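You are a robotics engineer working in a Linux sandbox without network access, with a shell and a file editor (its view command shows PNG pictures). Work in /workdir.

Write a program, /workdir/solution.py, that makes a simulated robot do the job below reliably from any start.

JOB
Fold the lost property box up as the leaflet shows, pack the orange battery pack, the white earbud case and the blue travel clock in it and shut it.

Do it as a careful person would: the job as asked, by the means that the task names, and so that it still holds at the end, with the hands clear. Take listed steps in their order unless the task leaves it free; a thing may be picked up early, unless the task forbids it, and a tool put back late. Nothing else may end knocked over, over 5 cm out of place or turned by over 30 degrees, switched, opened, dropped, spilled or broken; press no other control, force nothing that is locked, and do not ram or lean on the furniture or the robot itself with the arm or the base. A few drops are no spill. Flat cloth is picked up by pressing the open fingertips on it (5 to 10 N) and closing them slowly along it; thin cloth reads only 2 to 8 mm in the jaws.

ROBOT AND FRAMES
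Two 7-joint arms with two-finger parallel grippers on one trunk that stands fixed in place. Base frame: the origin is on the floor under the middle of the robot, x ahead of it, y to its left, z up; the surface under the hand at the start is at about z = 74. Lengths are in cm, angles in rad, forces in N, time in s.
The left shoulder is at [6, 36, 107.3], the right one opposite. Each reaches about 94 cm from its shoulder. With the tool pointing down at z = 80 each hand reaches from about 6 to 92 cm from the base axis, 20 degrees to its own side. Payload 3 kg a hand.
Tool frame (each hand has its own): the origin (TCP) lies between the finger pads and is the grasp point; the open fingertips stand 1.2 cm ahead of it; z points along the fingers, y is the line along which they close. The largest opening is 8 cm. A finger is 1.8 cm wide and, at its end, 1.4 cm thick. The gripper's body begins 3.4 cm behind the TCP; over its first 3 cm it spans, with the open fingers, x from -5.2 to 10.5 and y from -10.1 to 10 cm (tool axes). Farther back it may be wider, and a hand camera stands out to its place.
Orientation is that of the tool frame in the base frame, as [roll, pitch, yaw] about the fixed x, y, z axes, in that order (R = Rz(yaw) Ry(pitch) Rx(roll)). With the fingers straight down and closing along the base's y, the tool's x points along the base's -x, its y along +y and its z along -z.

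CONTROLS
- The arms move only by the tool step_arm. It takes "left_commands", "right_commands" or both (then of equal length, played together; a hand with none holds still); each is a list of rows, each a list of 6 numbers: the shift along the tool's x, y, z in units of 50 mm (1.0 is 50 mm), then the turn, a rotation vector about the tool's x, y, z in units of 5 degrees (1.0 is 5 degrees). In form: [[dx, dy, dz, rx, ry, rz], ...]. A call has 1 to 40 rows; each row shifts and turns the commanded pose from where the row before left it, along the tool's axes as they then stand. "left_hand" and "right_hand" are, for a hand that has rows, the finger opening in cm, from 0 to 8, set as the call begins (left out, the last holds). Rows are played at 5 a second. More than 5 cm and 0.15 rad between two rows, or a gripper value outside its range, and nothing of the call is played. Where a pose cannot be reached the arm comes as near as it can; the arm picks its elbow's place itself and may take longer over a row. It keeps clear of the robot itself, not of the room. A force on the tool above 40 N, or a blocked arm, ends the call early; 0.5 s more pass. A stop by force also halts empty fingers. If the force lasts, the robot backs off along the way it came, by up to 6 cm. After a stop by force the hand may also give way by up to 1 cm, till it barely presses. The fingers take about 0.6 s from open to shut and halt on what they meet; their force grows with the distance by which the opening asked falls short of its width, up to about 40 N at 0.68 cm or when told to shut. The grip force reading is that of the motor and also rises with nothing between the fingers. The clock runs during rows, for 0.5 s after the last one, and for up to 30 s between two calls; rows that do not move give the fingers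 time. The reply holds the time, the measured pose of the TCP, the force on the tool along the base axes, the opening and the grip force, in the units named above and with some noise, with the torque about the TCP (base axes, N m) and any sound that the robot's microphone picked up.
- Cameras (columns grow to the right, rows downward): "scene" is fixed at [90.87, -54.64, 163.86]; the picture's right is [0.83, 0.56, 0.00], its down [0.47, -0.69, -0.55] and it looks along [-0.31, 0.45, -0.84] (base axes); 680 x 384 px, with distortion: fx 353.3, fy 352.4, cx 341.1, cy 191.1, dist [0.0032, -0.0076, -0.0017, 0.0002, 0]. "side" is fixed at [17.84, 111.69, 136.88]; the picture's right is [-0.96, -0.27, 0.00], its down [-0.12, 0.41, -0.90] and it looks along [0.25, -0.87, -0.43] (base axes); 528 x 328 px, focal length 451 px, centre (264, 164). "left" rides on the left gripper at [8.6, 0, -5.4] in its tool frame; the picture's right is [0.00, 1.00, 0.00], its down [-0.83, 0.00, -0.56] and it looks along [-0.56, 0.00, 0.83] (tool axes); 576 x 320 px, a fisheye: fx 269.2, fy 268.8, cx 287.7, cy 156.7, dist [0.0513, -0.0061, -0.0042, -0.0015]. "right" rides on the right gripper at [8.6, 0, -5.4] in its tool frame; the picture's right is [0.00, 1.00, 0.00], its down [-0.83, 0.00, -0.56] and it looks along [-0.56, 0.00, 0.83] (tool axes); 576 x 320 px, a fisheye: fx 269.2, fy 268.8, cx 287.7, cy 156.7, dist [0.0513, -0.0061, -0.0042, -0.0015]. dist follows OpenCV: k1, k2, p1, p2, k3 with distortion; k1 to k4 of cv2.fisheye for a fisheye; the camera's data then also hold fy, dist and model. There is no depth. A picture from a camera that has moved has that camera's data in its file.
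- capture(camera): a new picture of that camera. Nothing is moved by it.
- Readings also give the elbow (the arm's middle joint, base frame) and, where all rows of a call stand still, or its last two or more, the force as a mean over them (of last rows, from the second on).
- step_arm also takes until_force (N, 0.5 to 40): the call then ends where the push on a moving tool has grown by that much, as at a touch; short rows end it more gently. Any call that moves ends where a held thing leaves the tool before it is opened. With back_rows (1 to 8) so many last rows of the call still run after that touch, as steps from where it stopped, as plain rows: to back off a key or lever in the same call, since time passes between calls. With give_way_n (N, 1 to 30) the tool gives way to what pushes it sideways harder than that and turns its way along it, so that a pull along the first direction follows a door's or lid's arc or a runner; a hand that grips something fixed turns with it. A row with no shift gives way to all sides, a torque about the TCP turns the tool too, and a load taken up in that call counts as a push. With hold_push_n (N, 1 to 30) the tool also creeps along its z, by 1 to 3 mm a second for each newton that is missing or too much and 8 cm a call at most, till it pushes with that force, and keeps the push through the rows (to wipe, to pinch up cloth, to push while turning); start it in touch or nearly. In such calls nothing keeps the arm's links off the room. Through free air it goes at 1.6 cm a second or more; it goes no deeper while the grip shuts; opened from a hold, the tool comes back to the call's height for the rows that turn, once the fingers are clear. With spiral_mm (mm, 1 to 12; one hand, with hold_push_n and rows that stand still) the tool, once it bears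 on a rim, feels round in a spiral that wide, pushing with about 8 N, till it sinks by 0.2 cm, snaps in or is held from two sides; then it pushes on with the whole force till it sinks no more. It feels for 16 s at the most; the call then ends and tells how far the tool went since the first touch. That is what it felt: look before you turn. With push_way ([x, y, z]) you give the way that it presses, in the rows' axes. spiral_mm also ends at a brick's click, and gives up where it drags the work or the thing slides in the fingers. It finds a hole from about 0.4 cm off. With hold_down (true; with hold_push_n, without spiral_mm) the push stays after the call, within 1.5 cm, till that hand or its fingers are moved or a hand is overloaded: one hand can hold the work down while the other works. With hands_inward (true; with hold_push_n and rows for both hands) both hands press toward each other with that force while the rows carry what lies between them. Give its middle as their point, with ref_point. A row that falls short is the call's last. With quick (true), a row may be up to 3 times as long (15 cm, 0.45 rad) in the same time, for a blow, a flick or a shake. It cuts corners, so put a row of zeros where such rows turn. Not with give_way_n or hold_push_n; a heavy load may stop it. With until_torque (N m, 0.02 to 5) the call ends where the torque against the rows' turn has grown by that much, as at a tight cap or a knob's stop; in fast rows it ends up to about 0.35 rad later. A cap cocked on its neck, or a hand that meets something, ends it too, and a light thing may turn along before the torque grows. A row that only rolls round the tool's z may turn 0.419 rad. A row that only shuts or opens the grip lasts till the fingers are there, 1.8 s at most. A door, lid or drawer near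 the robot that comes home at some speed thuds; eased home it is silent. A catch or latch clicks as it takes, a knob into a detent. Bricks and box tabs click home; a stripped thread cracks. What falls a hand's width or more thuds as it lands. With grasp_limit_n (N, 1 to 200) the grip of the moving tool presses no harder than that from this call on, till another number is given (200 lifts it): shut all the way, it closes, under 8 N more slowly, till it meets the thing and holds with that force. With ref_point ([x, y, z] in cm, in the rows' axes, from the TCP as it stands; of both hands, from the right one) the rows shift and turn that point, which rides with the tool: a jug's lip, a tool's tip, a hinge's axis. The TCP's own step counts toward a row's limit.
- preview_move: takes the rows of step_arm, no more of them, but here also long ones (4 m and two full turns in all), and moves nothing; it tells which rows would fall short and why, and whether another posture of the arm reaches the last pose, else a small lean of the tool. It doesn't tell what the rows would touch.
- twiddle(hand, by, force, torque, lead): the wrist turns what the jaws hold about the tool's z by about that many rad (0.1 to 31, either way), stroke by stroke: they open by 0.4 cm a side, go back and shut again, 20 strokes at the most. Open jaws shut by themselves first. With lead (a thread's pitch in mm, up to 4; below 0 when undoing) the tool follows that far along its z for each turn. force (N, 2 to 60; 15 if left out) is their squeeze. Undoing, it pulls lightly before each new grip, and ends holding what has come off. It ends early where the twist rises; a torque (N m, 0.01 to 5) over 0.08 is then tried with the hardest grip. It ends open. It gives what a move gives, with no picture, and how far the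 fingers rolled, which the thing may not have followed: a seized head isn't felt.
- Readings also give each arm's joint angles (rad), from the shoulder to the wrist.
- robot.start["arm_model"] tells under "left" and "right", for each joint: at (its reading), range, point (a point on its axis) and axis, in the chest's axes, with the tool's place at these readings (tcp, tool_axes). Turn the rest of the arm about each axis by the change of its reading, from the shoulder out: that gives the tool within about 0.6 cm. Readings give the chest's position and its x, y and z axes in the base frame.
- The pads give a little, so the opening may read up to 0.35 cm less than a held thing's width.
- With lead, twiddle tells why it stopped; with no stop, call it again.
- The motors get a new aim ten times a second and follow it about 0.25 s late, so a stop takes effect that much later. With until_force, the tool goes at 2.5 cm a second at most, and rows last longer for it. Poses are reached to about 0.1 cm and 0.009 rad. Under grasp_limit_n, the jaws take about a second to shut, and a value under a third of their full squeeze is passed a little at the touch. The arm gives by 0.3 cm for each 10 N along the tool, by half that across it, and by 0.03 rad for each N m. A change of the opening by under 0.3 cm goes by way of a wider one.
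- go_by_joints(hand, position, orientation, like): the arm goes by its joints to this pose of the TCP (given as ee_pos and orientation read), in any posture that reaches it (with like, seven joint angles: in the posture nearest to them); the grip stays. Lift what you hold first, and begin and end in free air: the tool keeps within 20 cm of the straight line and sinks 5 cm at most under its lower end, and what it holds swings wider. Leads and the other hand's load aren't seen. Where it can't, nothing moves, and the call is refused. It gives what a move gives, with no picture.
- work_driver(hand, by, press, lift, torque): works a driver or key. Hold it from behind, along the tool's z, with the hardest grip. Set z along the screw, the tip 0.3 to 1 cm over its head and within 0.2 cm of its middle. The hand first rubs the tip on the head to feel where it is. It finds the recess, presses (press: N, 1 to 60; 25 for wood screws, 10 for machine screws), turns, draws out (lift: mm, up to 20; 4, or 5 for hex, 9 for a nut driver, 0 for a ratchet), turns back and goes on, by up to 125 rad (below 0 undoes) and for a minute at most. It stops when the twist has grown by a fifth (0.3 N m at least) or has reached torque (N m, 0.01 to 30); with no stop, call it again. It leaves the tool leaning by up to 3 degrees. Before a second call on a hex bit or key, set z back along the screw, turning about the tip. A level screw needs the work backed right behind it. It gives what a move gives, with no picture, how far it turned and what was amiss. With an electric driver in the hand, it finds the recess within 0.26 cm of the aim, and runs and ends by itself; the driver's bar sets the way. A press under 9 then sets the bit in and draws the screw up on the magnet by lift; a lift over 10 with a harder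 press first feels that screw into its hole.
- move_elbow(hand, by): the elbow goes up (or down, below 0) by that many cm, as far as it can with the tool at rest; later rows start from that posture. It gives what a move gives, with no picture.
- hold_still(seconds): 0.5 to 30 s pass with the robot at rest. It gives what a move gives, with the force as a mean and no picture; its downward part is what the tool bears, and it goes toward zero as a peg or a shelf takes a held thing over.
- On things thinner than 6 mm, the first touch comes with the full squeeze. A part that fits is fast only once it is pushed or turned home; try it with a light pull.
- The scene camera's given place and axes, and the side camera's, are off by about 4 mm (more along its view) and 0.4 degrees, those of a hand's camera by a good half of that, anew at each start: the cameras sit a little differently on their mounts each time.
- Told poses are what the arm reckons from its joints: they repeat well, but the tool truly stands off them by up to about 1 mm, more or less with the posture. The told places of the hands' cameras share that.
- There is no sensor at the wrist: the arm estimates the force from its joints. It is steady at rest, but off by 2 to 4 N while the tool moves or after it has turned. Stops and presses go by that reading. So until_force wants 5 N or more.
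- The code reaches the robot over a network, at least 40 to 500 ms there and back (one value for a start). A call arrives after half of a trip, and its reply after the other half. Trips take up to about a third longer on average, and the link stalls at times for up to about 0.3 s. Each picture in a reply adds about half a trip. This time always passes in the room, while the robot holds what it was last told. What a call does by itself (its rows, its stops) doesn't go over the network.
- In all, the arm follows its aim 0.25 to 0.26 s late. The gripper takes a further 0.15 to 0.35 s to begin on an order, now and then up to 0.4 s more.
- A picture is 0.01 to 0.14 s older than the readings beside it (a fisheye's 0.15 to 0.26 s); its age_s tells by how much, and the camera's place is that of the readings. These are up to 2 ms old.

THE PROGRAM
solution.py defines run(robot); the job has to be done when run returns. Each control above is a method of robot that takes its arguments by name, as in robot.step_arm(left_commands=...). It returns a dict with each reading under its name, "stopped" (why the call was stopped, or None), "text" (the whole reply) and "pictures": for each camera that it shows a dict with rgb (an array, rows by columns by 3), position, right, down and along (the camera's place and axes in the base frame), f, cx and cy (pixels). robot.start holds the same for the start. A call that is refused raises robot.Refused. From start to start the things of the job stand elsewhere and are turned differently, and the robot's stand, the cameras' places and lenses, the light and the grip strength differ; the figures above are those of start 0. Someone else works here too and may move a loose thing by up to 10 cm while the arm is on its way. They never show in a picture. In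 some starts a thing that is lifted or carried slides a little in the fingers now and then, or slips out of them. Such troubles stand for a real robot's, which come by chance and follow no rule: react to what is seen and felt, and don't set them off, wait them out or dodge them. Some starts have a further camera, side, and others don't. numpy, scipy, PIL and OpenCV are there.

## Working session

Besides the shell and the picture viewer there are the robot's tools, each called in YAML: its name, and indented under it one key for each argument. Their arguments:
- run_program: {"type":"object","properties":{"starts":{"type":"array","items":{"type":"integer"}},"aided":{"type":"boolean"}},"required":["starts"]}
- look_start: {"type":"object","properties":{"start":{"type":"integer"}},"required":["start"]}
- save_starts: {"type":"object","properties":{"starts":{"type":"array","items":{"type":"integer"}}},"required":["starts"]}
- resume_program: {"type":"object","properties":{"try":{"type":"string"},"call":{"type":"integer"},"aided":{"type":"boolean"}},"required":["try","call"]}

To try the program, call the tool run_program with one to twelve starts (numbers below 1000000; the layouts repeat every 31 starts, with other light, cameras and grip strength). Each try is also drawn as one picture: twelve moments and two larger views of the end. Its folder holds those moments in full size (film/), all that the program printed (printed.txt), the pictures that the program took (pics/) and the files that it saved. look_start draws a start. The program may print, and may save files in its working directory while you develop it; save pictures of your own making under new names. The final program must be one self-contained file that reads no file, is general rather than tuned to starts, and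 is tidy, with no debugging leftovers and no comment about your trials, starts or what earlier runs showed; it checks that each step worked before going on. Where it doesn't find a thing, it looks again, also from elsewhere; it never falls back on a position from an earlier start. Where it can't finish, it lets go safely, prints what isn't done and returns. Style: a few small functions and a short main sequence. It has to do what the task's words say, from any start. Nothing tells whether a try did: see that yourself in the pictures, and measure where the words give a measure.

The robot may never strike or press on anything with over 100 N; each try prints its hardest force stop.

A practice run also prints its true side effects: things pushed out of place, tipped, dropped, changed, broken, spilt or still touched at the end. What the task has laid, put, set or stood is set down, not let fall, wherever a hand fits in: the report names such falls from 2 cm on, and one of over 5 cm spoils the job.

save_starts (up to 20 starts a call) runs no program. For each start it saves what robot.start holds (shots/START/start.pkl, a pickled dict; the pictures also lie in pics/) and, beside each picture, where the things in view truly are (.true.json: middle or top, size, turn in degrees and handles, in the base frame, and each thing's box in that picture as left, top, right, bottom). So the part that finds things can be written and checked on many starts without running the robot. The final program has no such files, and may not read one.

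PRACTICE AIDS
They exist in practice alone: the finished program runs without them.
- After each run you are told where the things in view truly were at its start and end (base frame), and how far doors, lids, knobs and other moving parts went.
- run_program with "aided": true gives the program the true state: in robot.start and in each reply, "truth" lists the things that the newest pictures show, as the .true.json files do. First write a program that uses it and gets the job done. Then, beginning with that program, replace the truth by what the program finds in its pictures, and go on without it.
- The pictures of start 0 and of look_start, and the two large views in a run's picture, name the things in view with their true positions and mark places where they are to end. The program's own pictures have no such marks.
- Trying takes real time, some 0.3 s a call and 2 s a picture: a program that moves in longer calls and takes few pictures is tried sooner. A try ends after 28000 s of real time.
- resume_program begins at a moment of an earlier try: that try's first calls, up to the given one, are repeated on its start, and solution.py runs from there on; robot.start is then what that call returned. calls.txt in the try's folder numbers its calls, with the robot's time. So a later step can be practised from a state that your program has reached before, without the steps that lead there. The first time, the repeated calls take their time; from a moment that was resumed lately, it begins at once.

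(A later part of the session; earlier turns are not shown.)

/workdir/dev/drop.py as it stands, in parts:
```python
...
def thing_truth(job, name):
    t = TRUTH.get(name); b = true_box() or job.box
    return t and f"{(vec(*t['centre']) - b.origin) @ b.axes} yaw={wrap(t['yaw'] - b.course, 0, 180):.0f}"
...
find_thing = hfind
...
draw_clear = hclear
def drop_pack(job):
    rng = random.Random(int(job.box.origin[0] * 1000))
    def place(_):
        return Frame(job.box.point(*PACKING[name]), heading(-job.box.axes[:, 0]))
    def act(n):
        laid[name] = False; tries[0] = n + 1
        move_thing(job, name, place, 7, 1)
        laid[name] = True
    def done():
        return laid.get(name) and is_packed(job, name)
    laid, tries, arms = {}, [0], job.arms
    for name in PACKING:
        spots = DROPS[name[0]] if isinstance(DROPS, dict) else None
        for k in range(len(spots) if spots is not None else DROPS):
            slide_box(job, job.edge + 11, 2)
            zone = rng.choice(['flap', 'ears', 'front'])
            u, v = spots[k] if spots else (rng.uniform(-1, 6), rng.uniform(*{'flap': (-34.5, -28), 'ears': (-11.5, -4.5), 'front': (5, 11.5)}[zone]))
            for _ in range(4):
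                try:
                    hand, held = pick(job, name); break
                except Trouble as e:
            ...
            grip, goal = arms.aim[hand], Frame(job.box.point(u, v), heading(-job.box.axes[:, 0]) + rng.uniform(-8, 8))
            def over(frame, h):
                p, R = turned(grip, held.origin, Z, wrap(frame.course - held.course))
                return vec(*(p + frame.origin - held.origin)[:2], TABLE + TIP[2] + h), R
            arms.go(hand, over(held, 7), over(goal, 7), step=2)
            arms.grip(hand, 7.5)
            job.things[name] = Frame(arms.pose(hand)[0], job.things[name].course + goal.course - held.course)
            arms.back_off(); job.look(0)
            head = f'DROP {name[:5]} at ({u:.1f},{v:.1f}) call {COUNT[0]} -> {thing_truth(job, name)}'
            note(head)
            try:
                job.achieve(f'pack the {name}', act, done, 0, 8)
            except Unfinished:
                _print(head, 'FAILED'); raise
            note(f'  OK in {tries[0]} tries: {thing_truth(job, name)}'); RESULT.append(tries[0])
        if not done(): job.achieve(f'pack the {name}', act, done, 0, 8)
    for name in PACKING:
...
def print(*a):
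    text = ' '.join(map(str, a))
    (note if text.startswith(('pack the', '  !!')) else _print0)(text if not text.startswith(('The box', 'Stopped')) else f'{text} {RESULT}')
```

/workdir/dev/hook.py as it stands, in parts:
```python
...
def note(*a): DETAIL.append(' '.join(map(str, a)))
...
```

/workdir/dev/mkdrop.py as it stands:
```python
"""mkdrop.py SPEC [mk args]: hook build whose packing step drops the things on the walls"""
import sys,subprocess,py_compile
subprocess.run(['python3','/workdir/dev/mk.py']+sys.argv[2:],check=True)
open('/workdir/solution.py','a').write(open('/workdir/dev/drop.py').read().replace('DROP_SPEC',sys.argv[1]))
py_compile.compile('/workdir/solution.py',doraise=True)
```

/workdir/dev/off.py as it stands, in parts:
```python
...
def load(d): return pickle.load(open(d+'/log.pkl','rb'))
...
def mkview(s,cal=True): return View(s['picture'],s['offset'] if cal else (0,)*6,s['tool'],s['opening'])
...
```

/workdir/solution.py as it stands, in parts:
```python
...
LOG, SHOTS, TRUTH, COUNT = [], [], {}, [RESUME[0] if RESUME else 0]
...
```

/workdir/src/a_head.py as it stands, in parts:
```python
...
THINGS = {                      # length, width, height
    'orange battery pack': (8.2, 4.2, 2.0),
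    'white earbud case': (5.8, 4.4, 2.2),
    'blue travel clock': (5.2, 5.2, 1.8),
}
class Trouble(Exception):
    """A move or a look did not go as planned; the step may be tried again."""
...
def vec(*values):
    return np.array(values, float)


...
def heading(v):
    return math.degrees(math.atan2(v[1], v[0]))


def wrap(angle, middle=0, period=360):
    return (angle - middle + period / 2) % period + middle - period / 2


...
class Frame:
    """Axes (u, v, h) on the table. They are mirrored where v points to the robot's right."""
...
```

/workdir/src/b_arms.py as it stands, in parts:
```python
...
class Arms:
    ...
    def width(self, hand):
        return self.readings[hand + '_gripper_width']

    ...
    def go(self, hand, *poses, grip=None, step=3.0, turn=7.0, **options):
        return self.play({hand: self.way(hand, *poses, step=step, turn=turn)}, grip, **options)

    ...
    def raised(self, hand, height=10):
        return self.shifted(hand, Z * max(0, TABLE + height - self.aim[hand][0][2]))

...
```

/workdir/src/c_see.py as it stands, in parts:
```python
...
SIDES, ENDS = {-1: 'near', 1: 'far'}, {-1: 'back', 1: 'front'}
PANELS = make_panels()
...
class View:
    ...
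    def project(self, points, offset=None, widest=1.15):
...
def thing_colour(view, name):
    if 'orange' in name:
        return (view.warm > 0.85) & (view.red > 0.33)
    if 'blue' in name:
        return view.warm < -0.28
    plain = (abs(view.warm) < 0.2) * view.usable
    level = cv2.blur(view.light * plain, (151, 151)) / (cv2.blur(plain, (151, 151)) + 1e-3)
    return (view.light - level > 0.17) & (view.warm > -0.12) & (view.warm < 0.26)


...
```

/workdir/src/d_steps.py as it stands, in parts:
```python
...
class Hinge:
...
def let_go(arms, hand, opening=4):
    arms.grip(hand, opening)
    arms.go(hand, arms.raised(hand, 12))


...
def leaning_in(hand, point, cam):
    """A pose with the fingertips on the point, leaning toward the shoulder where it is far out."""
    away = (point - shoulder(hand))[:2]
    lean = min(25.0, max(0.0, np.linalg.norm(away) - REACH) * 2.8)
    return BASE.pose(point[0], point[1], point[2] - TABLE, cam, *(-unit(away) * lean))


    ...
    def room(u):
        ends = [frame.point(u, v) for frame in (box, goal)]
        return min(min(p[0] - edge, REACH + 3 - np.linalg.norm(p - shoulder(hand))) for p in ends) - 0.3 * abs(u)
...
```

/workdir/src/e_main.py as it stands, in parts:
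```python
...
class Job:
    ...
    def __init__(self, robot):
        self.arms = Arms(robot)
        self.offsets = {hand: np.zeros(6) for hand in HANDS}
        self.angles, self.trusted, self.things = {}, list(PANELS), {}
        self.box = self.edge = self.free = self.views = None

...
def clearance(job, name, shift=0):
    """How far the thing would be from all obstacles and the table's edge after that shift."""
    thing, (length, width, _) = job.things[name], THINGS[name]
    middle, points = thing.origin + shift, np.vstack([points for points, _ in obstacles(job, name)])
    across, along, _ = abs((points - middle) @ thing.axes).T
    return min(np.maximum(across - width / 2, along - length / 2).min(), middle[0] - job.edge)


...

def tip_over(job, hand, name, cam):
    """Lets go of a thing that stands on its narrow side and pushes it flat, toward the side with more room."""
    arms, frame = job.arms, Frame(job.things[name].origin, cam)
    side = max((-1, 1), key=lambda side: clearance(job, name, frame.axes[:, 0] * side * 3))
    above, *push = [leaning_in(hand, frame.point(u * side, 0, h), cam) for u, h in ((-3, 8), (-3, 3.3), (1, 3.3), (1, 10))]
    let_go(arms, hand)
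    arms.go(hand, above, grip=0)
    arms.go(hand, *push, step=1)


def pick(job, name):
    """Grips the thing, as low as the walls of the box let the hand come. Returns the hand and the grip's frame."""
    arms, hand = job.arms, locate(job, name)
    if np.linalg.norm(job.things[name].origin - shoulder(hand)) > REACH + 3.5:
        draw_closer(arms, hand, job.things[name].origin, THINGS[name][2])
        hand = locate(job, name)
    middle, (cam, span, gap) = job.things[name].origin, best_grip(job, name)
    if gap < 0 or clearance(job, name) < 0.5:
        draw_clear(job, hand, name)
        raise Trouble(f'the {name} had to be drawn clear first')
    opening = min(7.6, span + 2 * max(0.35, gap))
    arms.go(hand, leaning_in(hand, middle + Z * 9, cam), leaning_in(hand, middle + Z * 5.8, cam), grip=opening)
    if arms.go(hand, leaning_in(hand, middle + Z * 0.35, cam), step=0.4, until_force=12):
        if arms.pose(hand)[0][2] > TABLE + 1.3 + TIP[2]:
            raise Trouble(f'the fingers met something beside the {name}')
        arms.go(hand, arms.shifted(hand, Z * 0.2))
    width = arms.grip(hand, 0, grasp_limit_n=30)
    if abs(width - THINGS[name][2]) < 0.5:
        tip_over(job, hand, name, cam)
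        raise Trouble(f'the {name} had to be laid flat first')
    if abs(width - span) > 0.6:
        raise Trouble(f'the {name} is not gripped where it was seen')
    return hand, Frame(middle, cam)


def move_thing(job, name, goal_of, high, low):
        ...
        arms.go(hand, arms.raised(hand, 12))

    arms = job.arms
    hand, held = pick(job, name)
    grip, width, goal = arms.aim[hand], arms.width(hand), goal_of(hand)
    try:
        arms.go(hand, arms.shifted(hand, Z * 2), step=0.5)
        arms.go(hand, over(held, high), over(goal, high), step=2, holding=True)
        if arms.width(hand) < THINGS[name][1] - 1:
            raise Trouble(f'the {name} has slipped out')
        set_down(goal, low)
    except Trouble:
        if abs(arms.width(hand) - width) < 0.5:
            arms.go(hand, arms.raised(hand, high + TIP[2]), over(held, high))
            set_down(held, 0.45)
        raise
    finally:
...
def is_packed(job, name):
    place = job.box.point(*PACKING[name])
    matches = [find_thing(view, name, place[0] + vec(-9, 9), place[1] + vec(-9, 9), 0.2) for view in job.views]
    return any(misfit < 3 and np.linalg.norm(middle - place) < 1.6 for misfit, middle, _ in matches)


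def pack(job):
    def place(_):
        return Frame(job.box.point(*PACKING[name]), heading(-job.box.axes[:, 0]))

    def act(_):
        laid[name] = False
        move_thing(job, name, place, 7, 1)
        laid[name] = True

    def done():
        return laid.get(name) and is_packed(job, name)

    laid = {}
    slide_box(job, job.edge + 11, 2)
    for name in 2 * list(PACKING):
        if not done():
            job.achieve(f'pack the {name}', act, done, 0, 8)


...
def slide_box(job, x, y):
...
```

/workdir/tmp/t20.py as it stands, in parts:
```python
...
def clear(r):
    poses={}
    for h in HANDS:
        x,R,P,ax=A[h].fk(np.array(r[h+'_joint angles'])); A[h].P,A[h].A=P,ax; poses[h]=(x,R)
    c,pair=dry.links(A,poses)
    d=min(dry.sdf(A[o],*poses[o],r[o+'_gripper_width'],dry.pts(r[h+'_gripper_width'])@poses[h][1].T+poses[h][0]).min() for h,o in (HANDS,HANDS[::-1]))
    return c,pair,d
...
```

View /workdir/tmp/a.png

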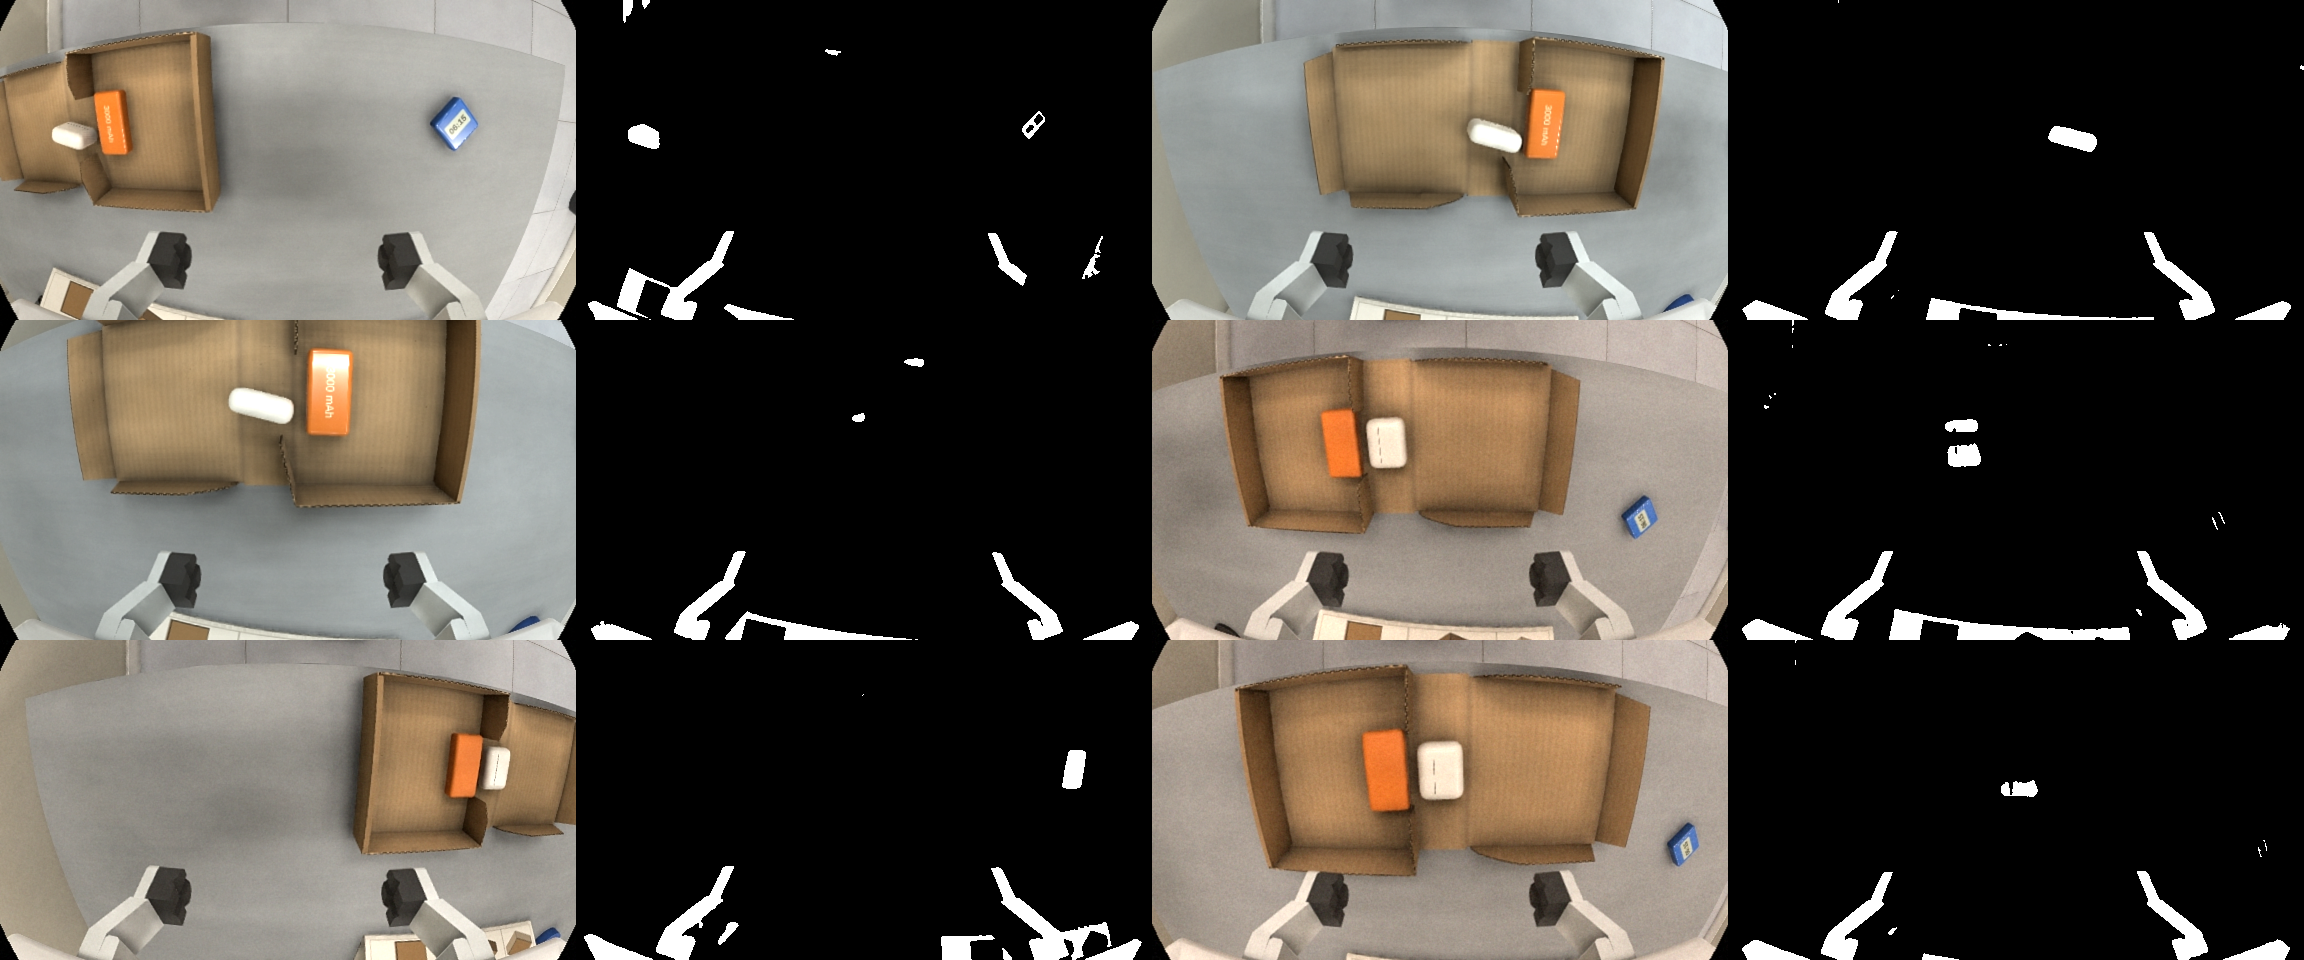

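```bash
cd /workdir && cat > tmp/w2.py <<'EOF'
exec(open('/workdir/dev/off.py').read())
import multiprocessing as mp
old=thing_colour
def variant(k):
    def f(view,name):
        plain = (abs(view.warm) < 0.2) * view.usable
        level = cv2.blur(view.light * plain, (151, 151)) / np.maximum(cv2.blur(plain, (151, 151)), k)
        return (view.light - level > 0.17) & (view.warm > -0.12) & (view.warm < 0.26)
    return f
def one(d):
    global thing_colour
    try: LOG,SHOTS=load(d)
    except Exception: return []
    out=[]
    for s in SHOTS:
        t=s['truth'].get('white earbud case')
        if not t: continue
        tag=s['tag']
        kind='close' if 'look_at_thing' in tag else 'survey' if 'survey' in tag else 'pack' if tag.startswith(('pack','drop_pack')) else None
        if not kind: continue
        v=mkview(s); p=vec(*t['centre'])
        px=v.project(p[None])[0]
        if not (40<px[0]<536 and 30<px[1]<220): continue
        row=[d,s['n'],kind,p[2]]
        for f in (old,variant(0.4),variant(0.6),variant(0.8)):
            thing_colour=f
            r=find_thing(v,'white earbud case',p[0]+vec(-18,18),p[1]+vec(-18,18)) if kind!='survey' else find_thing(v,'white earbud case',(33,110),(-80,80))
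            row.append((r[0], np.inf if r[1] is None else np.linalg.norm((r[1]-p)[:2])))
        out.append(row)
    return out
ds=[d for d in sorted(glob.glob('runs/0[456]*')) if glob.glob(d+'/log.pkl')]
with mp.Pool(4) as P: R=sum(P.map(one,ds),[])
pickle.dump(R,open('tmp/w2.pkl','wb'))
for kind in ('survey','close','pack'):
    rows=[r for r in R if r[2]==kind and r[3]<75.6]
    print(kind,len(rows))
    for i in range(4):
        m=np.array([r[4+i] for r in rows])
        good=(m[:,0]<2)&(m[:,1]<0.8)
        print('  ',i,'good',good.sum(),'mid',((m[:,0]<3)&(m[:,1]<1.6)).sum(),'wrong',((m[:,0]<4)&(m[:,1]>3)).sum(),'median',np.median(m,0))
EOF
nproc; time python3 tmp/w2.py
```

```text
2
survey 60
   0 good 43 mid 51 wrong 1 median [0.92 0.47]
   1 good 43 mid 51 wrong 1 median [0.92 0.47]
   2 good 43 mid 51 wrong 1 median [0.96 0.47]
   3 good 42 mid 51 wrong 0 median [0.91 0.5 ]
close 110
   0 good 106 mid 107 wrong 0 median [1.   0.17]
   1 good 109 mid 109 wrong 0 median [0.91 0.16]
   2 good 109 mid 109 wrong 0 median [0.9  0.16]
   3 good 108 mid 109 wrong 0 median [0.9  0.16]
pack 239
   0 good 131 mid 220 wrong 15 median [1.8  0.41]
   1 good 132 mid 219 wrong 18 median [1.8  0.41]
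   2 good 117 mid 217 wrong 20 median [1.8  0.41]
   3 good 112 mid 217 wrong 20 median [1.8  0.41]
real	4m38.449s
user	8m16.561s
sys	0m31.466s
```

```bash
cd /workdir && python3 - <<'EOF'
import re
p='src/c_see.py'; s=open(p).read()
s=s.replace("/ (cv2.blur(plain, (151, 151)) + 1e-3)","/ np.maximum(cv2.blur(plain, (151, 151)), 0.4)")
open(p,'w').write(s)
p='src/e_main.py'; s=open(p).read()
a=s.index('def tip_over'); b=s.index('def pick')
s=s[:a]+'''def tip_over(job, hand, name, cam):
    """Lets go of a thing that stands on its narrow side and strokes it over, toward the side with more room."""
    arms, middle = job.arms, job.things[name].origin
    way = max((Frame(middle, cam).axes[:, 0] * side for side in SIDES), key=lambda way: clearance(job, name, way * 3))
    above, *stroke = [leaning_in(hand, middle + way * out + Z * h, wrap(heading(way), 180, 180))
                      for out, h in ((-2.5, 9), (-2.5, 2.1), (-1.9, 2.1), (-0.4, 3.7), (1.2, 4.1))]
    let_go(arms, hand)
    arms.go(hand, above, grip=0)
    arms.go(hand, *stroke, step=0.4, until_force=15)
    arms.go(hand, arms.raised(hand, 12))


'''+s[b:]
open(p,'w').write(s)
EOF
python3 - <<'EOF'
p='/workdir/dev/drop.py'; s=open(p).read()
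s=s.replace("def drop_pack(job):",'''_tip = tip_over
def htip(job, hand, name, cam):
    a = thing_truth(job, name)
    _tip(job, hand, name, cam)
    note(f'    tip: {a} -> {thing_truth(job, name)}')
tip_over = htip
def drop_pack(job):''')
open(p,'w').write(s)
EOF
python3 dev/mkdrop.py "{'o':[(-0.8,7.6),(0.4,6.7)],'w':[(5.7,-8.6),(0.3,-10.7),(1,7.0)],'b':[(1,7.2),(4,-9)]}" resume=065_start142:8; grep -n "pack" runs/065_start142/detail.txt | head -30
```

```text
resume /workdir/runs/065_start142 call 403
36:[416] drop_pack/slide_box box=[65.3  1.9],90 err=[0.2 0.1],-0.1
38:[438] drop_pack box=[65.3  1.9],90 err=[-0.02  0.09],-0.2
43:pack the orange battery pack: the orange battery pack had to be drawn clear first
44:[459] drop_pack box=[65.3  1.9],90 err=[0.   0.07],-0.3
46:pack the orange battery pack: the orange battery pack had to be laid flat first
47:[487] drop_pack box=[65.3  1.9],90 err=[0.01 0.11],-0.4
49:pack the orange battery pack: the orange battery pack had to be laid flat first
50:[515] drop_pack box=[65.4  2.3],90 err=[-0.09  0.03],-0.3
52:pack the orange battery pack: the orange battery pack had to be laid flat first
53:[543] drop_pack box=[65.4  2.3],90 err=[-0.1   0.02],-0.4
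55:pack the orange battery pack: the orange battery pack had to be laid flat first
56:[571] drop_pack box=[65.4  2.3],90 err=[-0.08  0.09],-0.3
58:pack the orange battery pack: the orange battery pack had to be laid flat first
59:[600] drop_pack box=[65.4  2.3],90 err=[-0.09  0.1 ],-0.3
61:pack the orange battery pack: the orange battery pack had to be laid flat first
62:[628] drop_pack box=[65.4  2.3],90 err=[-0.07  0.09],-0.3
64:pack the orange battery pack: the orange battery pack had to be laid flat first
65:[656] drop_pack box=[65.4  2.3],90 err=[-0.08  0.09],-0.3
66:Stopped: could not pack the orange battery pack. Not done: packing, shutting the lid. []
```

resume_program:
  try: "065_start142"
  call: 403
  aided: true

```text
start 142: the program ran to its end; ended at 1547 s after 366 calls; force stops 0; side effects: none; picture: runs/066_start142/film.png
truly, at the start (base frame, cm): lost property box middle [70.9, 0.7, 74.1], turned -169.0 degrees; orange battery pack middle [64.1, -36.9, 75.0], turned 108.0 degrees; lost property box inside top [70.9, 0.6, 74.2], turned -169.0 degrees; white earbud case middle [83.7, -44.3, 75.1], turned 118.0 degrees; blue travel clock middle [69.9, 36.9, 74.9], turned -164.0 degrees; lost property box right lid wing middle [64.2, -23.2, 74.1], turned to 0.0 degrees (shut 90.0, open 0.0); lost property box right back ear middle [61.1, -12.5, 74.1], turned to 0.0 degrees (shut 90.0, open 0.0); lost property box right front ear middle [56.7, 9.2, 74.1], turned to -0.0 degrees (shut 90.0, open 0.0); lost property box right side middle [58.9, -1.7, 74.1], turned to 0.0 degrees (shut 90.0, open 0.0); lost property box lid middle [75.2, -20.6, 74.1], turned to 0.0 degrees (shut 90.0, open 0.0); lost property box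 back wall middle [73.1, -10.1, 74.1], turned to -0.0 degrees (shut 90.0, open 0.0); lost property box wall top middle [68.1, 14.3, 74.1], turned to -0.0 degrees (shut 90.0, open 0.0); lost property box inner wall middle [67.5, 17.1, 74.1], turned to -0.0 degrees (shut 90.0, open 0.0); lost property box front wall middle [68.7, 11.6, 74.1], turned to -0.0 degrees (shut 90.0, open 0.0); lost property box lid flap middle [77.2, -30.7, 74.1], turned to 0.0 degrees (shut 90.0, open 0.0); lost property box left front ear middle [80.6, 14.1, 74.1], turned to -0.0 degrees (shut 90.0, open 0.0)
truly, at the end (base frame, cm): lost property box middle [65.4, 2.2, 74.1], turned -180.0 degrees; orange battery pack middle [65.3, -3.0, 75.2], turned 180.0 degrees; lost property box inside top [65.4, 2.1, 74.2], turned -180.0 degrees; white earbud case middle [64.6, 5.2, 76.4], turned 90.0 degrees; blue travel clock middle [69.9, 36.9, 74.9], turned -164.0 degrees; lost property box wall top middle [65.4, 10.4, 79.3], turned to 86.6 degrees (shut 90.0, open 0.0); lost property box front wall middle [65.4, 10.7, 76.7], turned to 89.5 degrees (shut 90.0, open 0.0); lost property box inner wall middle [65.4, 10.1, 76.8], turned to 92.6 degrees (shut 90.0, open 0.0); lost property box left lid wing middle [74.6, -19.8, 76.6], turned to 93.3 degrees (shut 90.0, open 0.0); lost property box left front ear middle [72.0, 10.4, 76.7], turned to 89.6 degrees (shut 90.0, open 0.0); lost property box left back ear middle [72.2, -5.9, 76.7], turned to 93.1 degrees (shut 90.0, open 0.0); lost property box lid middle [65.4, -19.6, 74.5], turned to 2.8 degrees (shut 90.0, open 0.0); lost property box right front ear middle [58.7, 10.4, 76.6], turned to 89.6 degrees (shut 90.0, open 0.0); lost property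 box right back ear middle [58.6, -6.1, 76.6], turned to 88.8 degrees (shut 90.0, open 0.0); lost property box right lid wing middle [56.3, -19.9, 76.6], turned to 92.5 degrees (shut 90.0, open 0.0); lost property box lid flap middle [65.5, -28.4, 77.0], turned to 68.1 degrees (shut 90.0, open 0.0)
truly, parts that move: lost property box right lid wing turns from 90 (shut) to 0 (open) degrees: 0 at the start, 0 to 157.9 on the way, 92.5 at the end; lost property box right back ear turns from 90 (shut) to 0 (open) degrees: 0 at the start, -51.5 to 159 on the way, 88.8 at the end; lost property box right front ear turns from 90 (shut) to 0 (open) degrees: -0 at the start, -46.4 to 139.1 on the way, 89.6 at the end; lost property box right side turns from 90 (shut) to 0 (open) degrees: 0 at the start, 0 to 155.7 on the way, 90.5 at the end; lost property box lid turns from 90 (shut) to 0 (open) degrees: 0 at the start, -1 to 21.3 on the way, 2.8 at the end; lost property box back wall turns from 90 (shut) to 0 (open) degrees: -0 at the start, -0.8 to 74.5 on the way, 0.1 at the end; lost property box wall top turns from 90 (shut) to 0 (open) degrees: -0 at the start, -0.2 to 100.6 on the way, 86.6 at the end; lost property box inner wall turns from 90 (shut) to 0 (open) degrees: -0 at the start, -0.1 to 105.4 on the way, 92.6 at the end
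Stopped: rig pick. Not done: packing, shutting the lid. [3, 3, 1]
```

```bash
cd /workdir && grep -v "drop_pack box\|packed: seen" runs/066_start142/detail.txt | cut -c1-200
```

```text
[416] drop_pack/slide_box box=[65.4  1.9],90 err=[0.05 0.09],0.0 FW=90 WT=86 IW=93 flap=68 NS=90 NW=92 NBE=89 NFE=90 FS=90 FW=93 FBE=91 FFE=90
[421] orang at [ 64.26 -49.59],180 err=[-0.04  0.01],0
DROP orang at (-0.8,7.6) call 438 -> [-0.9  6.1  2.3] yaw=84
[443] orang at [65.24  8.18],175 err=[0.74 0.18],1
    drag: misfit 2.2 clear -0.6 gap -3.2 from [-0.9  6.1  2.3] yaw=84
      to [-0.8  2.1  2.3] yaw=84 box moved [0. 0. 0.]
pack the orange battery pack: the orange battery pack had to be drawn clear first
[468] orang at [65.11  4.04],175 err=[0.51 0.04],1
    tip: [-0.8  2.1  2.3] yaw=85 -> [-1.3 -1.6  1.2] yaw=83
pack the orange battery pack: the orange battery pack had to be laid flat first
[497] orang at [64.16  0.43],173 err=[0.06 0.03],-0
  OK in 3 tries: [-0.  -5.1  1.2] yaw=-90
[517] orang at [65.43 -3.04],180 err=[ 0.13 -0.04],0
  !![521] drop_pack: stopped in row 14 (right hand): the held thing left the tool; the commanded pose is now the measured one
DROP orang at (0.4,6.7) call 535 -> [0.4 6.5 2.3] yaw=-87
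[540] orang at [66.7   8.77],180 err=[1.   0.17],-3
    drag: misfit 3.3 clear -0.8 gap -3.6 from [0.4 6.5 2.3] yaw=-87
      to [0.6 2.5 2.3] yaw=-87 box moved [0. 0. 0.]
pack the orange battery pack: the orange battery pack had to be drawn clear first
[565] orang at [66.41  4.66],180 err=[0.51 0.06],-3
    tip: [0.5 2.5 2.3] yaw=-90 -> [ 0.5 -1.4  1.2] yaw=89
pack the orange battery pack: the orange battery pack had to be laid flat first
[594] orang at [65.91  0.66],180 err=[ 0.01 -0.04],1
  OK in 3 tries: [-0.1 -5.2  1.2] yaw=-90
[614] white at [ 83.9  -44.12],117 err=[0.2  0.18],-1
DROP white at (5.7,-8.6) call 631 -> [  4.7 -11.3   2.4] yaw=81
[640] white at [70.74 -9.01],171 err=[0.64 0.09],0
  OK in 1 tries: [4.1 1.7 2.4] yaw=0
[660] white at [70.41  3.91],90 err=[0.91 0.01],0
    drag: misfit 3.2 clear 2.0 gap -0.1 from [4.1 1.7 2.4] yaw=0
      to [0.3 2.8 2.4] yaw=0 box moved [0. 0. 0.]
  (rig) the white earbud case had to be drawn clear first
[685] white at [66.31  5.11],90 err=[0.61 0.11],0
    tip: [1.  2.9 2.4] yaw=0 -> [-2.3  2.9  2.4] yaw=0
  (rig) the white earbud case had to be laid flat first
[714] white at [63.71  5.21],90 err=[0.61 0.11],0
    tip: [-1.6  2.8  2.4] yaw=0 -> [-4.7  2.9  2.4] yaw=-1
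  (rig) the white earbud case had to be laid flat first
[743] white at [61.41  5.11],90 err=[0.71 0.01],1
    tip: [-3.9  3.   2.4] yaw=-1 -> [-0.8  3.   2.4] yaw=0
  (rig) the white earbud case had to be laid flat first
Stopped: rig pick. Not done: packing, shutting the lid. [3, 3, 1]
```

```bash
cd /workdir && python3 - <<'EOF'
p='src/e_main.py'; s=open(p).read()
s=s.replace("""    if abs(width - THINGS[name][2]) < 0.5:
        tip_over(job, hand, name, cam)
        raise Trouble(f'the {name} had to be laid flat first')
    if abs(width - span) > 0.6:
""","""    standing = abs(width - THINGS[name][2]) < 0.5
    if standing and name not in job.stroked:
        tip_over(job, hand, name, cam)
        raise Trouble(f'the {name} stood on its narrow side')
    if abs(width - span) > 0.6 and not standing:
""")
s=s.replace("""    let_go(arms, hand)
    arms.go(hand, above, grip=0)
""","""    job.stroked.add(name)
    let_go(arms, hand)
    arms.go(hand, above, grip=0)
""")
s=s.replace("self.angles, self.trusted, self.things = {}, list(PANELS), {}","self.angles, self.trusted, self.things, self.stroked = {}, list(PANELS), {}, set()")
s=s.replace("if arms.width(hand) < THINGS[name][1] - 1:","if arms.width(hand) < min(width, THINGS[name][1]) - 1:")
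open(p,'w').write(s)
p='dev/drop.py'; s=open(p).read()
s=s.replace("            slide_box(job, job.edge + 11, 2)\n","            slide_box(job, job.edge + 11, 2)\n")
s=s.replace("            head = f'DROP","            job.stroked.clear()\n            head = f'DROP")
open(p,'w').write(s)
EOF
python3 dev/mkdrop.py "{'o':[],'w':[(5.7,-8.6),(0.3,-10.7),(1,7.0),(2,6.6)],'b':[(1,7.2),(4,-9),(0,6.6),(5.5,-7.5)]}" resume=065_start142:8
```

```text
resume /workdir/runs/065_start142 call 403
```

resume_program:
  try: "065_start142"
  call: 403
  aided: true

```text
start 142: the program ran to its end; ended at 1319 s after 236 calls; force stops 0; side effects: none; picture: runs/067_start142/film.png
truly, at the start (base frame, cm): lost property box middle [70.9, 0.7, 74.1], turned -169.0 degrees; orange battery pack middle [64.1, -36.9, 75.0], turned 108.0 degrees; lost property box inside top [70.9, 0.6, 74.2], turned -169.0 degrees; white earbud case middle [83.7, -44.3, 75.1], turned 118.0 degrees; blue travel clock middle [69.9, 36.9, 74.9], turned -164.0 degrees; lost property box right lid wing middle [64.2, -23.2, 74.1], turned to 0.0 degrees (shut 90.0, open 0.0); lost property box right back ear middle [61.1, -12.5, 74.1], turned to 0.0 degrees (shut 90.0, open 0.0); lost property box right front ear middle [56.7, 9.2, 74.1], turned to -0.0 degrees (shut 90.0, open 0.0); lost property box right side middle [58.9, -1.7, 74.1], turned to 0.0 degrees (shut 90.0, open 0.0); lost property box lid middle [75.2, -20.6, 74.1], turned to 0.0 degrees (shut 90.0, open 0.0); lost property box back wall middle [73.1, -10.1, 74.1], turned to -0.0 degrees (shut 90.0, open 0.0); lost property box wall top middle [68.1, 14.3, 74.1], turned to -0.0 degrees (shut 90.0, open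 0.0); lost property box inner wall middle [67.5, 17.1, 74.1], turned to -0.0 degrees (shut 90.0, open 0.0); lost property box front wall middle [68.7, 11.6, 74.1], turned to -0.0 degrees (shut 90.0, open 0.0); lost property box lid flap middle [77.2, -30.7, 74.1], turned to 0.0 degrees (shut 90.0, open 0.0); lost property box left front ear middle [80.6, 14.1, 74.1], turned to -0.0 degrees (shut 90.0, open 0.0)
truly, at the end (base frame, cm): lost property box middle [65.7, 1.7, 74.1], turned -180.0 degrees; orange battery pack middle [65.4, -4.8, 75.2], turned 178.0 degrees; lost property box inside top [65.7, 1.6, 74.2], turned -180.0 degrees; white earbud case middle [68.2, 0.0, 75.3], turned 180.0 degrees; blue travel clock middle [69.9, 36.9, 74.9], turned -164.0 degrees; lost property box wall top middle [65.7, 10.0, 79.3], turned to 86.2 degrees (shut 90.0, open 0.0); lost property box front wall middle [65.7, 10.2, 76.7], turned to 89.5 degrees (shut 90.0, open 0.0); lost property box left lid wing middle [74.9, -20.3, 76.6], turned to 93.3 degrees (shut 90.0, open 0.0); lost property box inner wall middle [65.7, 9.7, 76.8], turned to 93.0 degrees (shut 90.0, open 0.0); lost property box left back ear middle [72.5, -6.4, 76.7], turned to 92.5 degrees (shut 90.0, open 0.0); lost property box lid middle [65.7, -20.1, 74.5], turned to 2.5 degrees (shut 90.0, open 0.0); lost property box right back ear middle [58.8, -6.7, 76.7], turned to 86.7 degrees (shut 90.0, open 0.0); lost property box right front ear middle [59.0, 9.9, 76.7], turned to 89.6 degrees (shut 90.0, open 0.0); lost property box right lid wing middle [56.6, -20.4, 76.6], turned to 92.5 degrees (shut 90.0, open 0.0); lost property box lid flap middle [65.7, -28.9, 77.0], turned to 68.2 degrees (shut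 90.0, open 0.0); lost property box back wall middle [65.7, -9.4, 74.1], turned to 0.3 degrees (shut 90.0, open 0.0)
truly, parts that move: lost property box right lid wing turns from 90 (shut) to 0 (open) degrees: 0 at the start, 0 to 92.5 on the way, 92.5 at the end; lost property box right back ear turns from 90 (shut) to 0 (open) degrees: 0 at the start, 0 to 88.8 on the way, 86.7 at the end; lost property box right front ear turns from 90 (shut) to 0 (open) degrees: -0 at the start, -0 to 89.7 on the way, 89.6 at the end; lost property box right side turns from 90 (shut) to 0 (open) degrees: 0 at the start, 0 to 89.7 on the way, 89.4 at the end; lost property box lid turns from 90 (shut) to 0 (open) degrees: 0 at the start, 0 to 2.5 on the way, 2.5 at the end; lost property box back wall turns from 90 (shut) to 0 (open) degrees: -0 at the start, -0 to 0.4 on the way, 0.3 at the end; lost property box wall top turns from 90 (shut) to 0 (open) degrees: -0 at the start, -0 to 86.5 on the way, 86.2 at the end; lost property box inner wall turns from 90 (shut) to 0 (open) degrees: -0 at the start, -0 to 94 on the way, 93 at the end
Stopped: rig pick. Not done: packing, shutting the lid. [4]
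```

```bash
cd /workdir; grep -v "drop_pack box" runs/067_start142/detail.txt | cut -c1-200
```

```text
[408] orang at [ 64.26 -49.59],180 err=[-0.04  0.01],0
   orang packed: seen True true True [ 0.26 -4.82  1.2 ]
[436] drop_pack/slide_box box=[65.5  1.9],90 err=[0.1  0.02],0.2
[441] white at [ 83.88 -44.18],117 err=[0.18 0.12],-1
DROP white at (5.7,-8.6) call 458 -> [  3.6 -11.2   2.4] yaw=80
[467] white at [69.62 -9.17],171 err=[0.52 0.13],1
   white packed: seen False true True [4.24 1.68 2.4 ]
[487] white at [70.58  3.53],90 err=[ 0.88 -0.07],0
   white packed: seen False true True [3.61 1.56 2.4 ]
[507] white at [69.95  3.41],90 err=[ 0.85 -0.09],0
    tip: [4.5 1.6 2.4] yaw=0 -> [-0.2  1.6  1.3] yaw=0
pack the white earbud case: the white earbud case stood on its narrow side
[536] white at [65.35  3.61],90 err=[0.05 0.11],0
   white packed: seen True true True [4.48 1.73 1.3 ]
  OK in 4 tries: [4.5 1.8 1.3] yaw=-90
[556] white at [69.91  3.76],180 err=[0.01 0.06],0
    drag: misfit 2.2 clear 1.1 gap -0.6 from [4.5 1.8 1.3] yaw=-90
      to [ 2.6 -1.7  1.3] yaw=-90 box moved [0. 0. 0.]
  (rig) the white earbud case had to be drawn clear first
[581] white at [68.01  0.26],180 err=[0.01 0.06],0
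  (rig) the fingers met something beside the white earbud case
[600] white at [68.11  0.26],180 err=[0.01 0.16],0
  (rig) the fingers met something beside the white earbud case
[619] white at [68.11  0.16],180 err=[0.01 0.16],0
  (rig) the fingers met something beside the white earbud case
Stopped: rig pick. Not done: packing, shutting the lid. [4]
```

```bash
cd /workdir && cat > tmp/w3.py <<'EOF'
exec(open('/workdir/dev/off.py').read())
ims=[]
for d in ('runs/066_start142','runs/067_start142'):
    LOG,SHOTS=load(d)
    for s in SHOTS:
        if not s['tag'].endswith('/look'): continue
        t=s['truth']['white earbud case']; p=vec(*t['centre'])
        if p[2]<76: continue
        v=mkview(s)
        r=find_thing(v,'white earbud case',p[0]+vec(-9,9),p[1]+vec(-9,9),0.2)
        print(d,s['n'],s['hand'],p,t['yaw'],round(r[0],1),None if r[1] is None else (r[1]-p)[:2])
EOF
python3 tmp/w3.py
```

```text
runs/066_start142 629 left [70.1 -9.1 76.4] 171.0 inf None
runs/066_start142 631 right [70.1 -9.1 76.4] 171.0 3.0 [0.67 0.61]
runs/066_start142 653 left [69.5  3.9 76.4] 90.0 3.0 [ 0.6 -1.4]
runs/066_start142 655 right [69.5  3.9 76.4] 90.0 3.2 [1.  1.9]
runs/066_start142 674 left [65.7  5.  76.4] 90.0 3.0 [ 0.3 -1.3]
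runs/066_start142 676 right [65.7  5.  76.4] 90.0 3.2 [0.6 1.9]
runs/066_start142 703 left [63.1  5.1 76.4] 90.0 3.0 [ 0.1 -1.3]
runs/066_start142 705 right [63.1  5.1 76.4] 90.0 3.2 [0.5 2. ]
runs/066_start142 732 left [60.7  5.1 76.4] 89.0 2.8 [ 0.  -1.3]
runs/066_start142 734 right [60.7  5.1 76.4] 89.0 3.4 [0.3 2.1]
runs/066_start142 761 left [64.6  5.2 76.4] 90.0 3.0 [ 0.3 -1.3]
runs/066_start142 763 right [64.6  5.2 76.4] 90.0 3.2 [0.5 2. ]
runs/067_start142 456 left [69.1 -9.3 76.4] 170.0 inf None
runs/067_start142 458 right [69.1 -9.3 76.4] 170.0 2.6 [0.62 0.63]
runs/067_start142 480 left [69.7  3.6 76.4] 90.0 3.0 [ 0.6 -1.4]
runs/067_start142 482 right [69.7  3.6 76.4] 90.0 3.2 [1.  1.9]
runs/067_start142 500 left [69.1  3.5 76.4] 90.0 3.0 [ 0.6 -1.4]
runs/067_start142 502 right [69.1  3.5 76.4] 90.0 3.4 [0.9 1.9]
```

```bash
cd /workdir && python3 - <<'EOF'
p='src/e_main.py'; s=open(p).read()
s=s.replace("misfit < 3 and np.linalg.norm(middle - place) < 1.6","misfit < 4 and np.linalg.norm(middle - place) < 2.2")
open(p,'w').write(s)
p='dev/drop.py'; s=open(p).read()
s=s.replace("    laid, tries, arms = {}, [0], job.arms\n","    laid, tries, arms = {}, [0], job.arms\n    slide_box(job, job.edge + 11, 2)\n")
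s=s.replace("            slide_box(job, job.edge + 11, 2)\n            zone","            zone")
open(p,'w').write(s)
EOF
python3 dev/mkdrop.py "{'o':[],'w':[(0.3,-10.7),(1,7.0),(2,6.6)],'b':[(1,7.2),(4,-9),(0,6.6),(5.5,-7.5)]}" resume=065_start142:8
```

```text
resume /workdir/runs/065_start142 call 403
```

resume_program:
  try: "065_start142"
  call: 403
  aided: true

```text
start 142: the program ran to its end; ended at 2037 s after 678 calls; force stops 0; side effects: blue travel clock was let fall 4 cm into its place; picture: runs/068_start142/film.png
truly, at the start (base frame, cm): lost property box middle [70.9, 0.7, 74.1], turned -169.0 degrees; orange battery pack middle [64.1, -36.9, 75.0], turned 108.0 degrees; lost property box inside top [70.9, 0.6, 74.2], turned -169.0 degrees; white earbud case middle [83.7, -44.3, 75.1], turned 118.0 degrees; blue travel clock middle [69.9, 36.9, 74.9], turned -164.0 degrees; lost property box right lid wing middle [64.2, -23.2, 74.1], turned to 0.0 degrees (shut 90.0, open 0.0); lost property box right back ear middle [61.1, -12.5, 74.1], turned to 0.0 degrees (shut 90.0, open 0.0); lost property box right front ear middle [56.7, 9.2, 74.1], turned to -0.0 degrees (shut 90.0, open 0.0); lost property box right side middle [58.9, -1.7, 74.1], turned to 0.0 degrees (shut 90.0, open 0.0); lost property box lid middle [75.2, -20.6, 74.1], turned to 0.0 degrees (shut 90.0, open 0.0); lost property box back wall middle [73.1, -10.1, 74.1], turned to -0.0 degrees (shut 90.0, open 0.0); lost property box wall top middle [68.1, 14.3, 74.1], turned to -0.0 degrees (shut 90.0, open 0.0); lost property box inner wall middle [67.5, 17.1, 74.1], turned to -0.0 degrees (shut 90.0, open 0.0); lost property box front wall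 middle [68.7, 11.6, 74.1], turned to -0.0 degrees (shut 90.0, open 0.0); lost property box lid flap middle [77.2, -30.7, 74.1], turned to 0.0 degrees (shut 90.0, open 0.0); lost property box left front ear middle [80.6, 14.1, 74.1], turned to -0.0 degrees (shut 90.0, open 0.0)
truly, at the end (base frame, cm): lost property box middle [65.4, 2.0, 74.1], turned 180.0 degrees; orange battery pack middle [65.3, -3.4, 75.2], turned 173.0 degrees; lost property box inside top [65.4, 1.9, 74.2], turned 180.0 degrees; white earbud case middle [69.6, 3.4, 75.3], turned 91.0 degrees; blue travel clock middle [59.3, 2.5, 76.8], turned 12.0 degrees; lost property box wall top middle [65.5, 10.3, 79.3], turned to 86.9 degrees (shut 90.0, open 0.0); lost property box front wall middle [65.5, 10.5, 76.7], turned to 89.5 degrees (shut 90.0, open 0.0); lost property box left lid wing middle [74.4, -20.1, 76.6], turned to 93.2 degrees (shut 90.0, open 0.0); lost property box inner wall middle [65.5, 10.0, 76.8], turned to 92.3 degrees (shut 90.0, open 0.0); lost property box left back ear middle [72.2, -6.2, 76.7], turned to 91.8 degrees (shut 90.0, open 0.0); lost property box lid middle [65.3, -19.7, 74.5], turned to 1.9 degrees (shut 90.0, open 0.0); lost property box right back ear middle [58.6, -6.2, 76.7], turned to 88.8 degrees (shut 90.0, open 0.0); lost property box right front ear middle [58.8, 10.3, 76.7], turned to 89.6 degrees (shut 90.0, open 0.0); lost property box right lid wing middle [56.1, -20.0, 76.6], turned to 92.4 degrees (shut 90.0, open 0.0); lost property box lid flap middle [65.2, -28.6, 76.9], turned to 68.1 degrees (shut 90.0, open 0.0); lost property box back wall middle [65.4, -9.1, 74.1], turned to 0.5 degrees (shut 90.0, open 0.0)
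truly, parts that move: lost property box right lid wing turns from 90 (shut) to 0 (open) degrees: 0 at the start, 0 to 92.5 on the way, 92.4 at the end; lost property box right back ear turns from 90 (shut) to 0 (open) degrees: 0 at the start, 0 to 88.8 on the way, 88.8 at the end; lost property box right front ear turns from 90 (shut) to 0 (open) degrees: -0 at the start, -0 to 90 on the way, 89.6 at the end; lost property box right side turns from 90 (shut) to 0 (open) degrees: 0 at the start, 0 to 90.5 on the way, 90.4 at the end; lost property box lid turns from 90 (shut) to 0 (open) degrees: 0 at the start, 0 to 2.8 on the way, 1.9 at the end; lost property box back wall turns from 90 (shut) to 0 (open) degrees: -0 at the start, -0 to 0.6 on the way, 0.5 at the end; lost property box wall top turns from 90 (shut) to 0 (open) degrees: -0 at the start, -0 to 86.9 on the way, 86.9 at the end; lost property box inner wall turns from 90 (shut) to 0 (open) degrees: -0 at the start, -0 to 94.2 on the way, 92.3 at the end
DROP blue  at (0.0,6.6) call 881 -> [-4.   4.4  2.8] yaw=-79 FAILED
Stopped: could not pack the blue travel clock. Not done: packing, shutting the lid. [1, 1, 3, 5, 1]
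```

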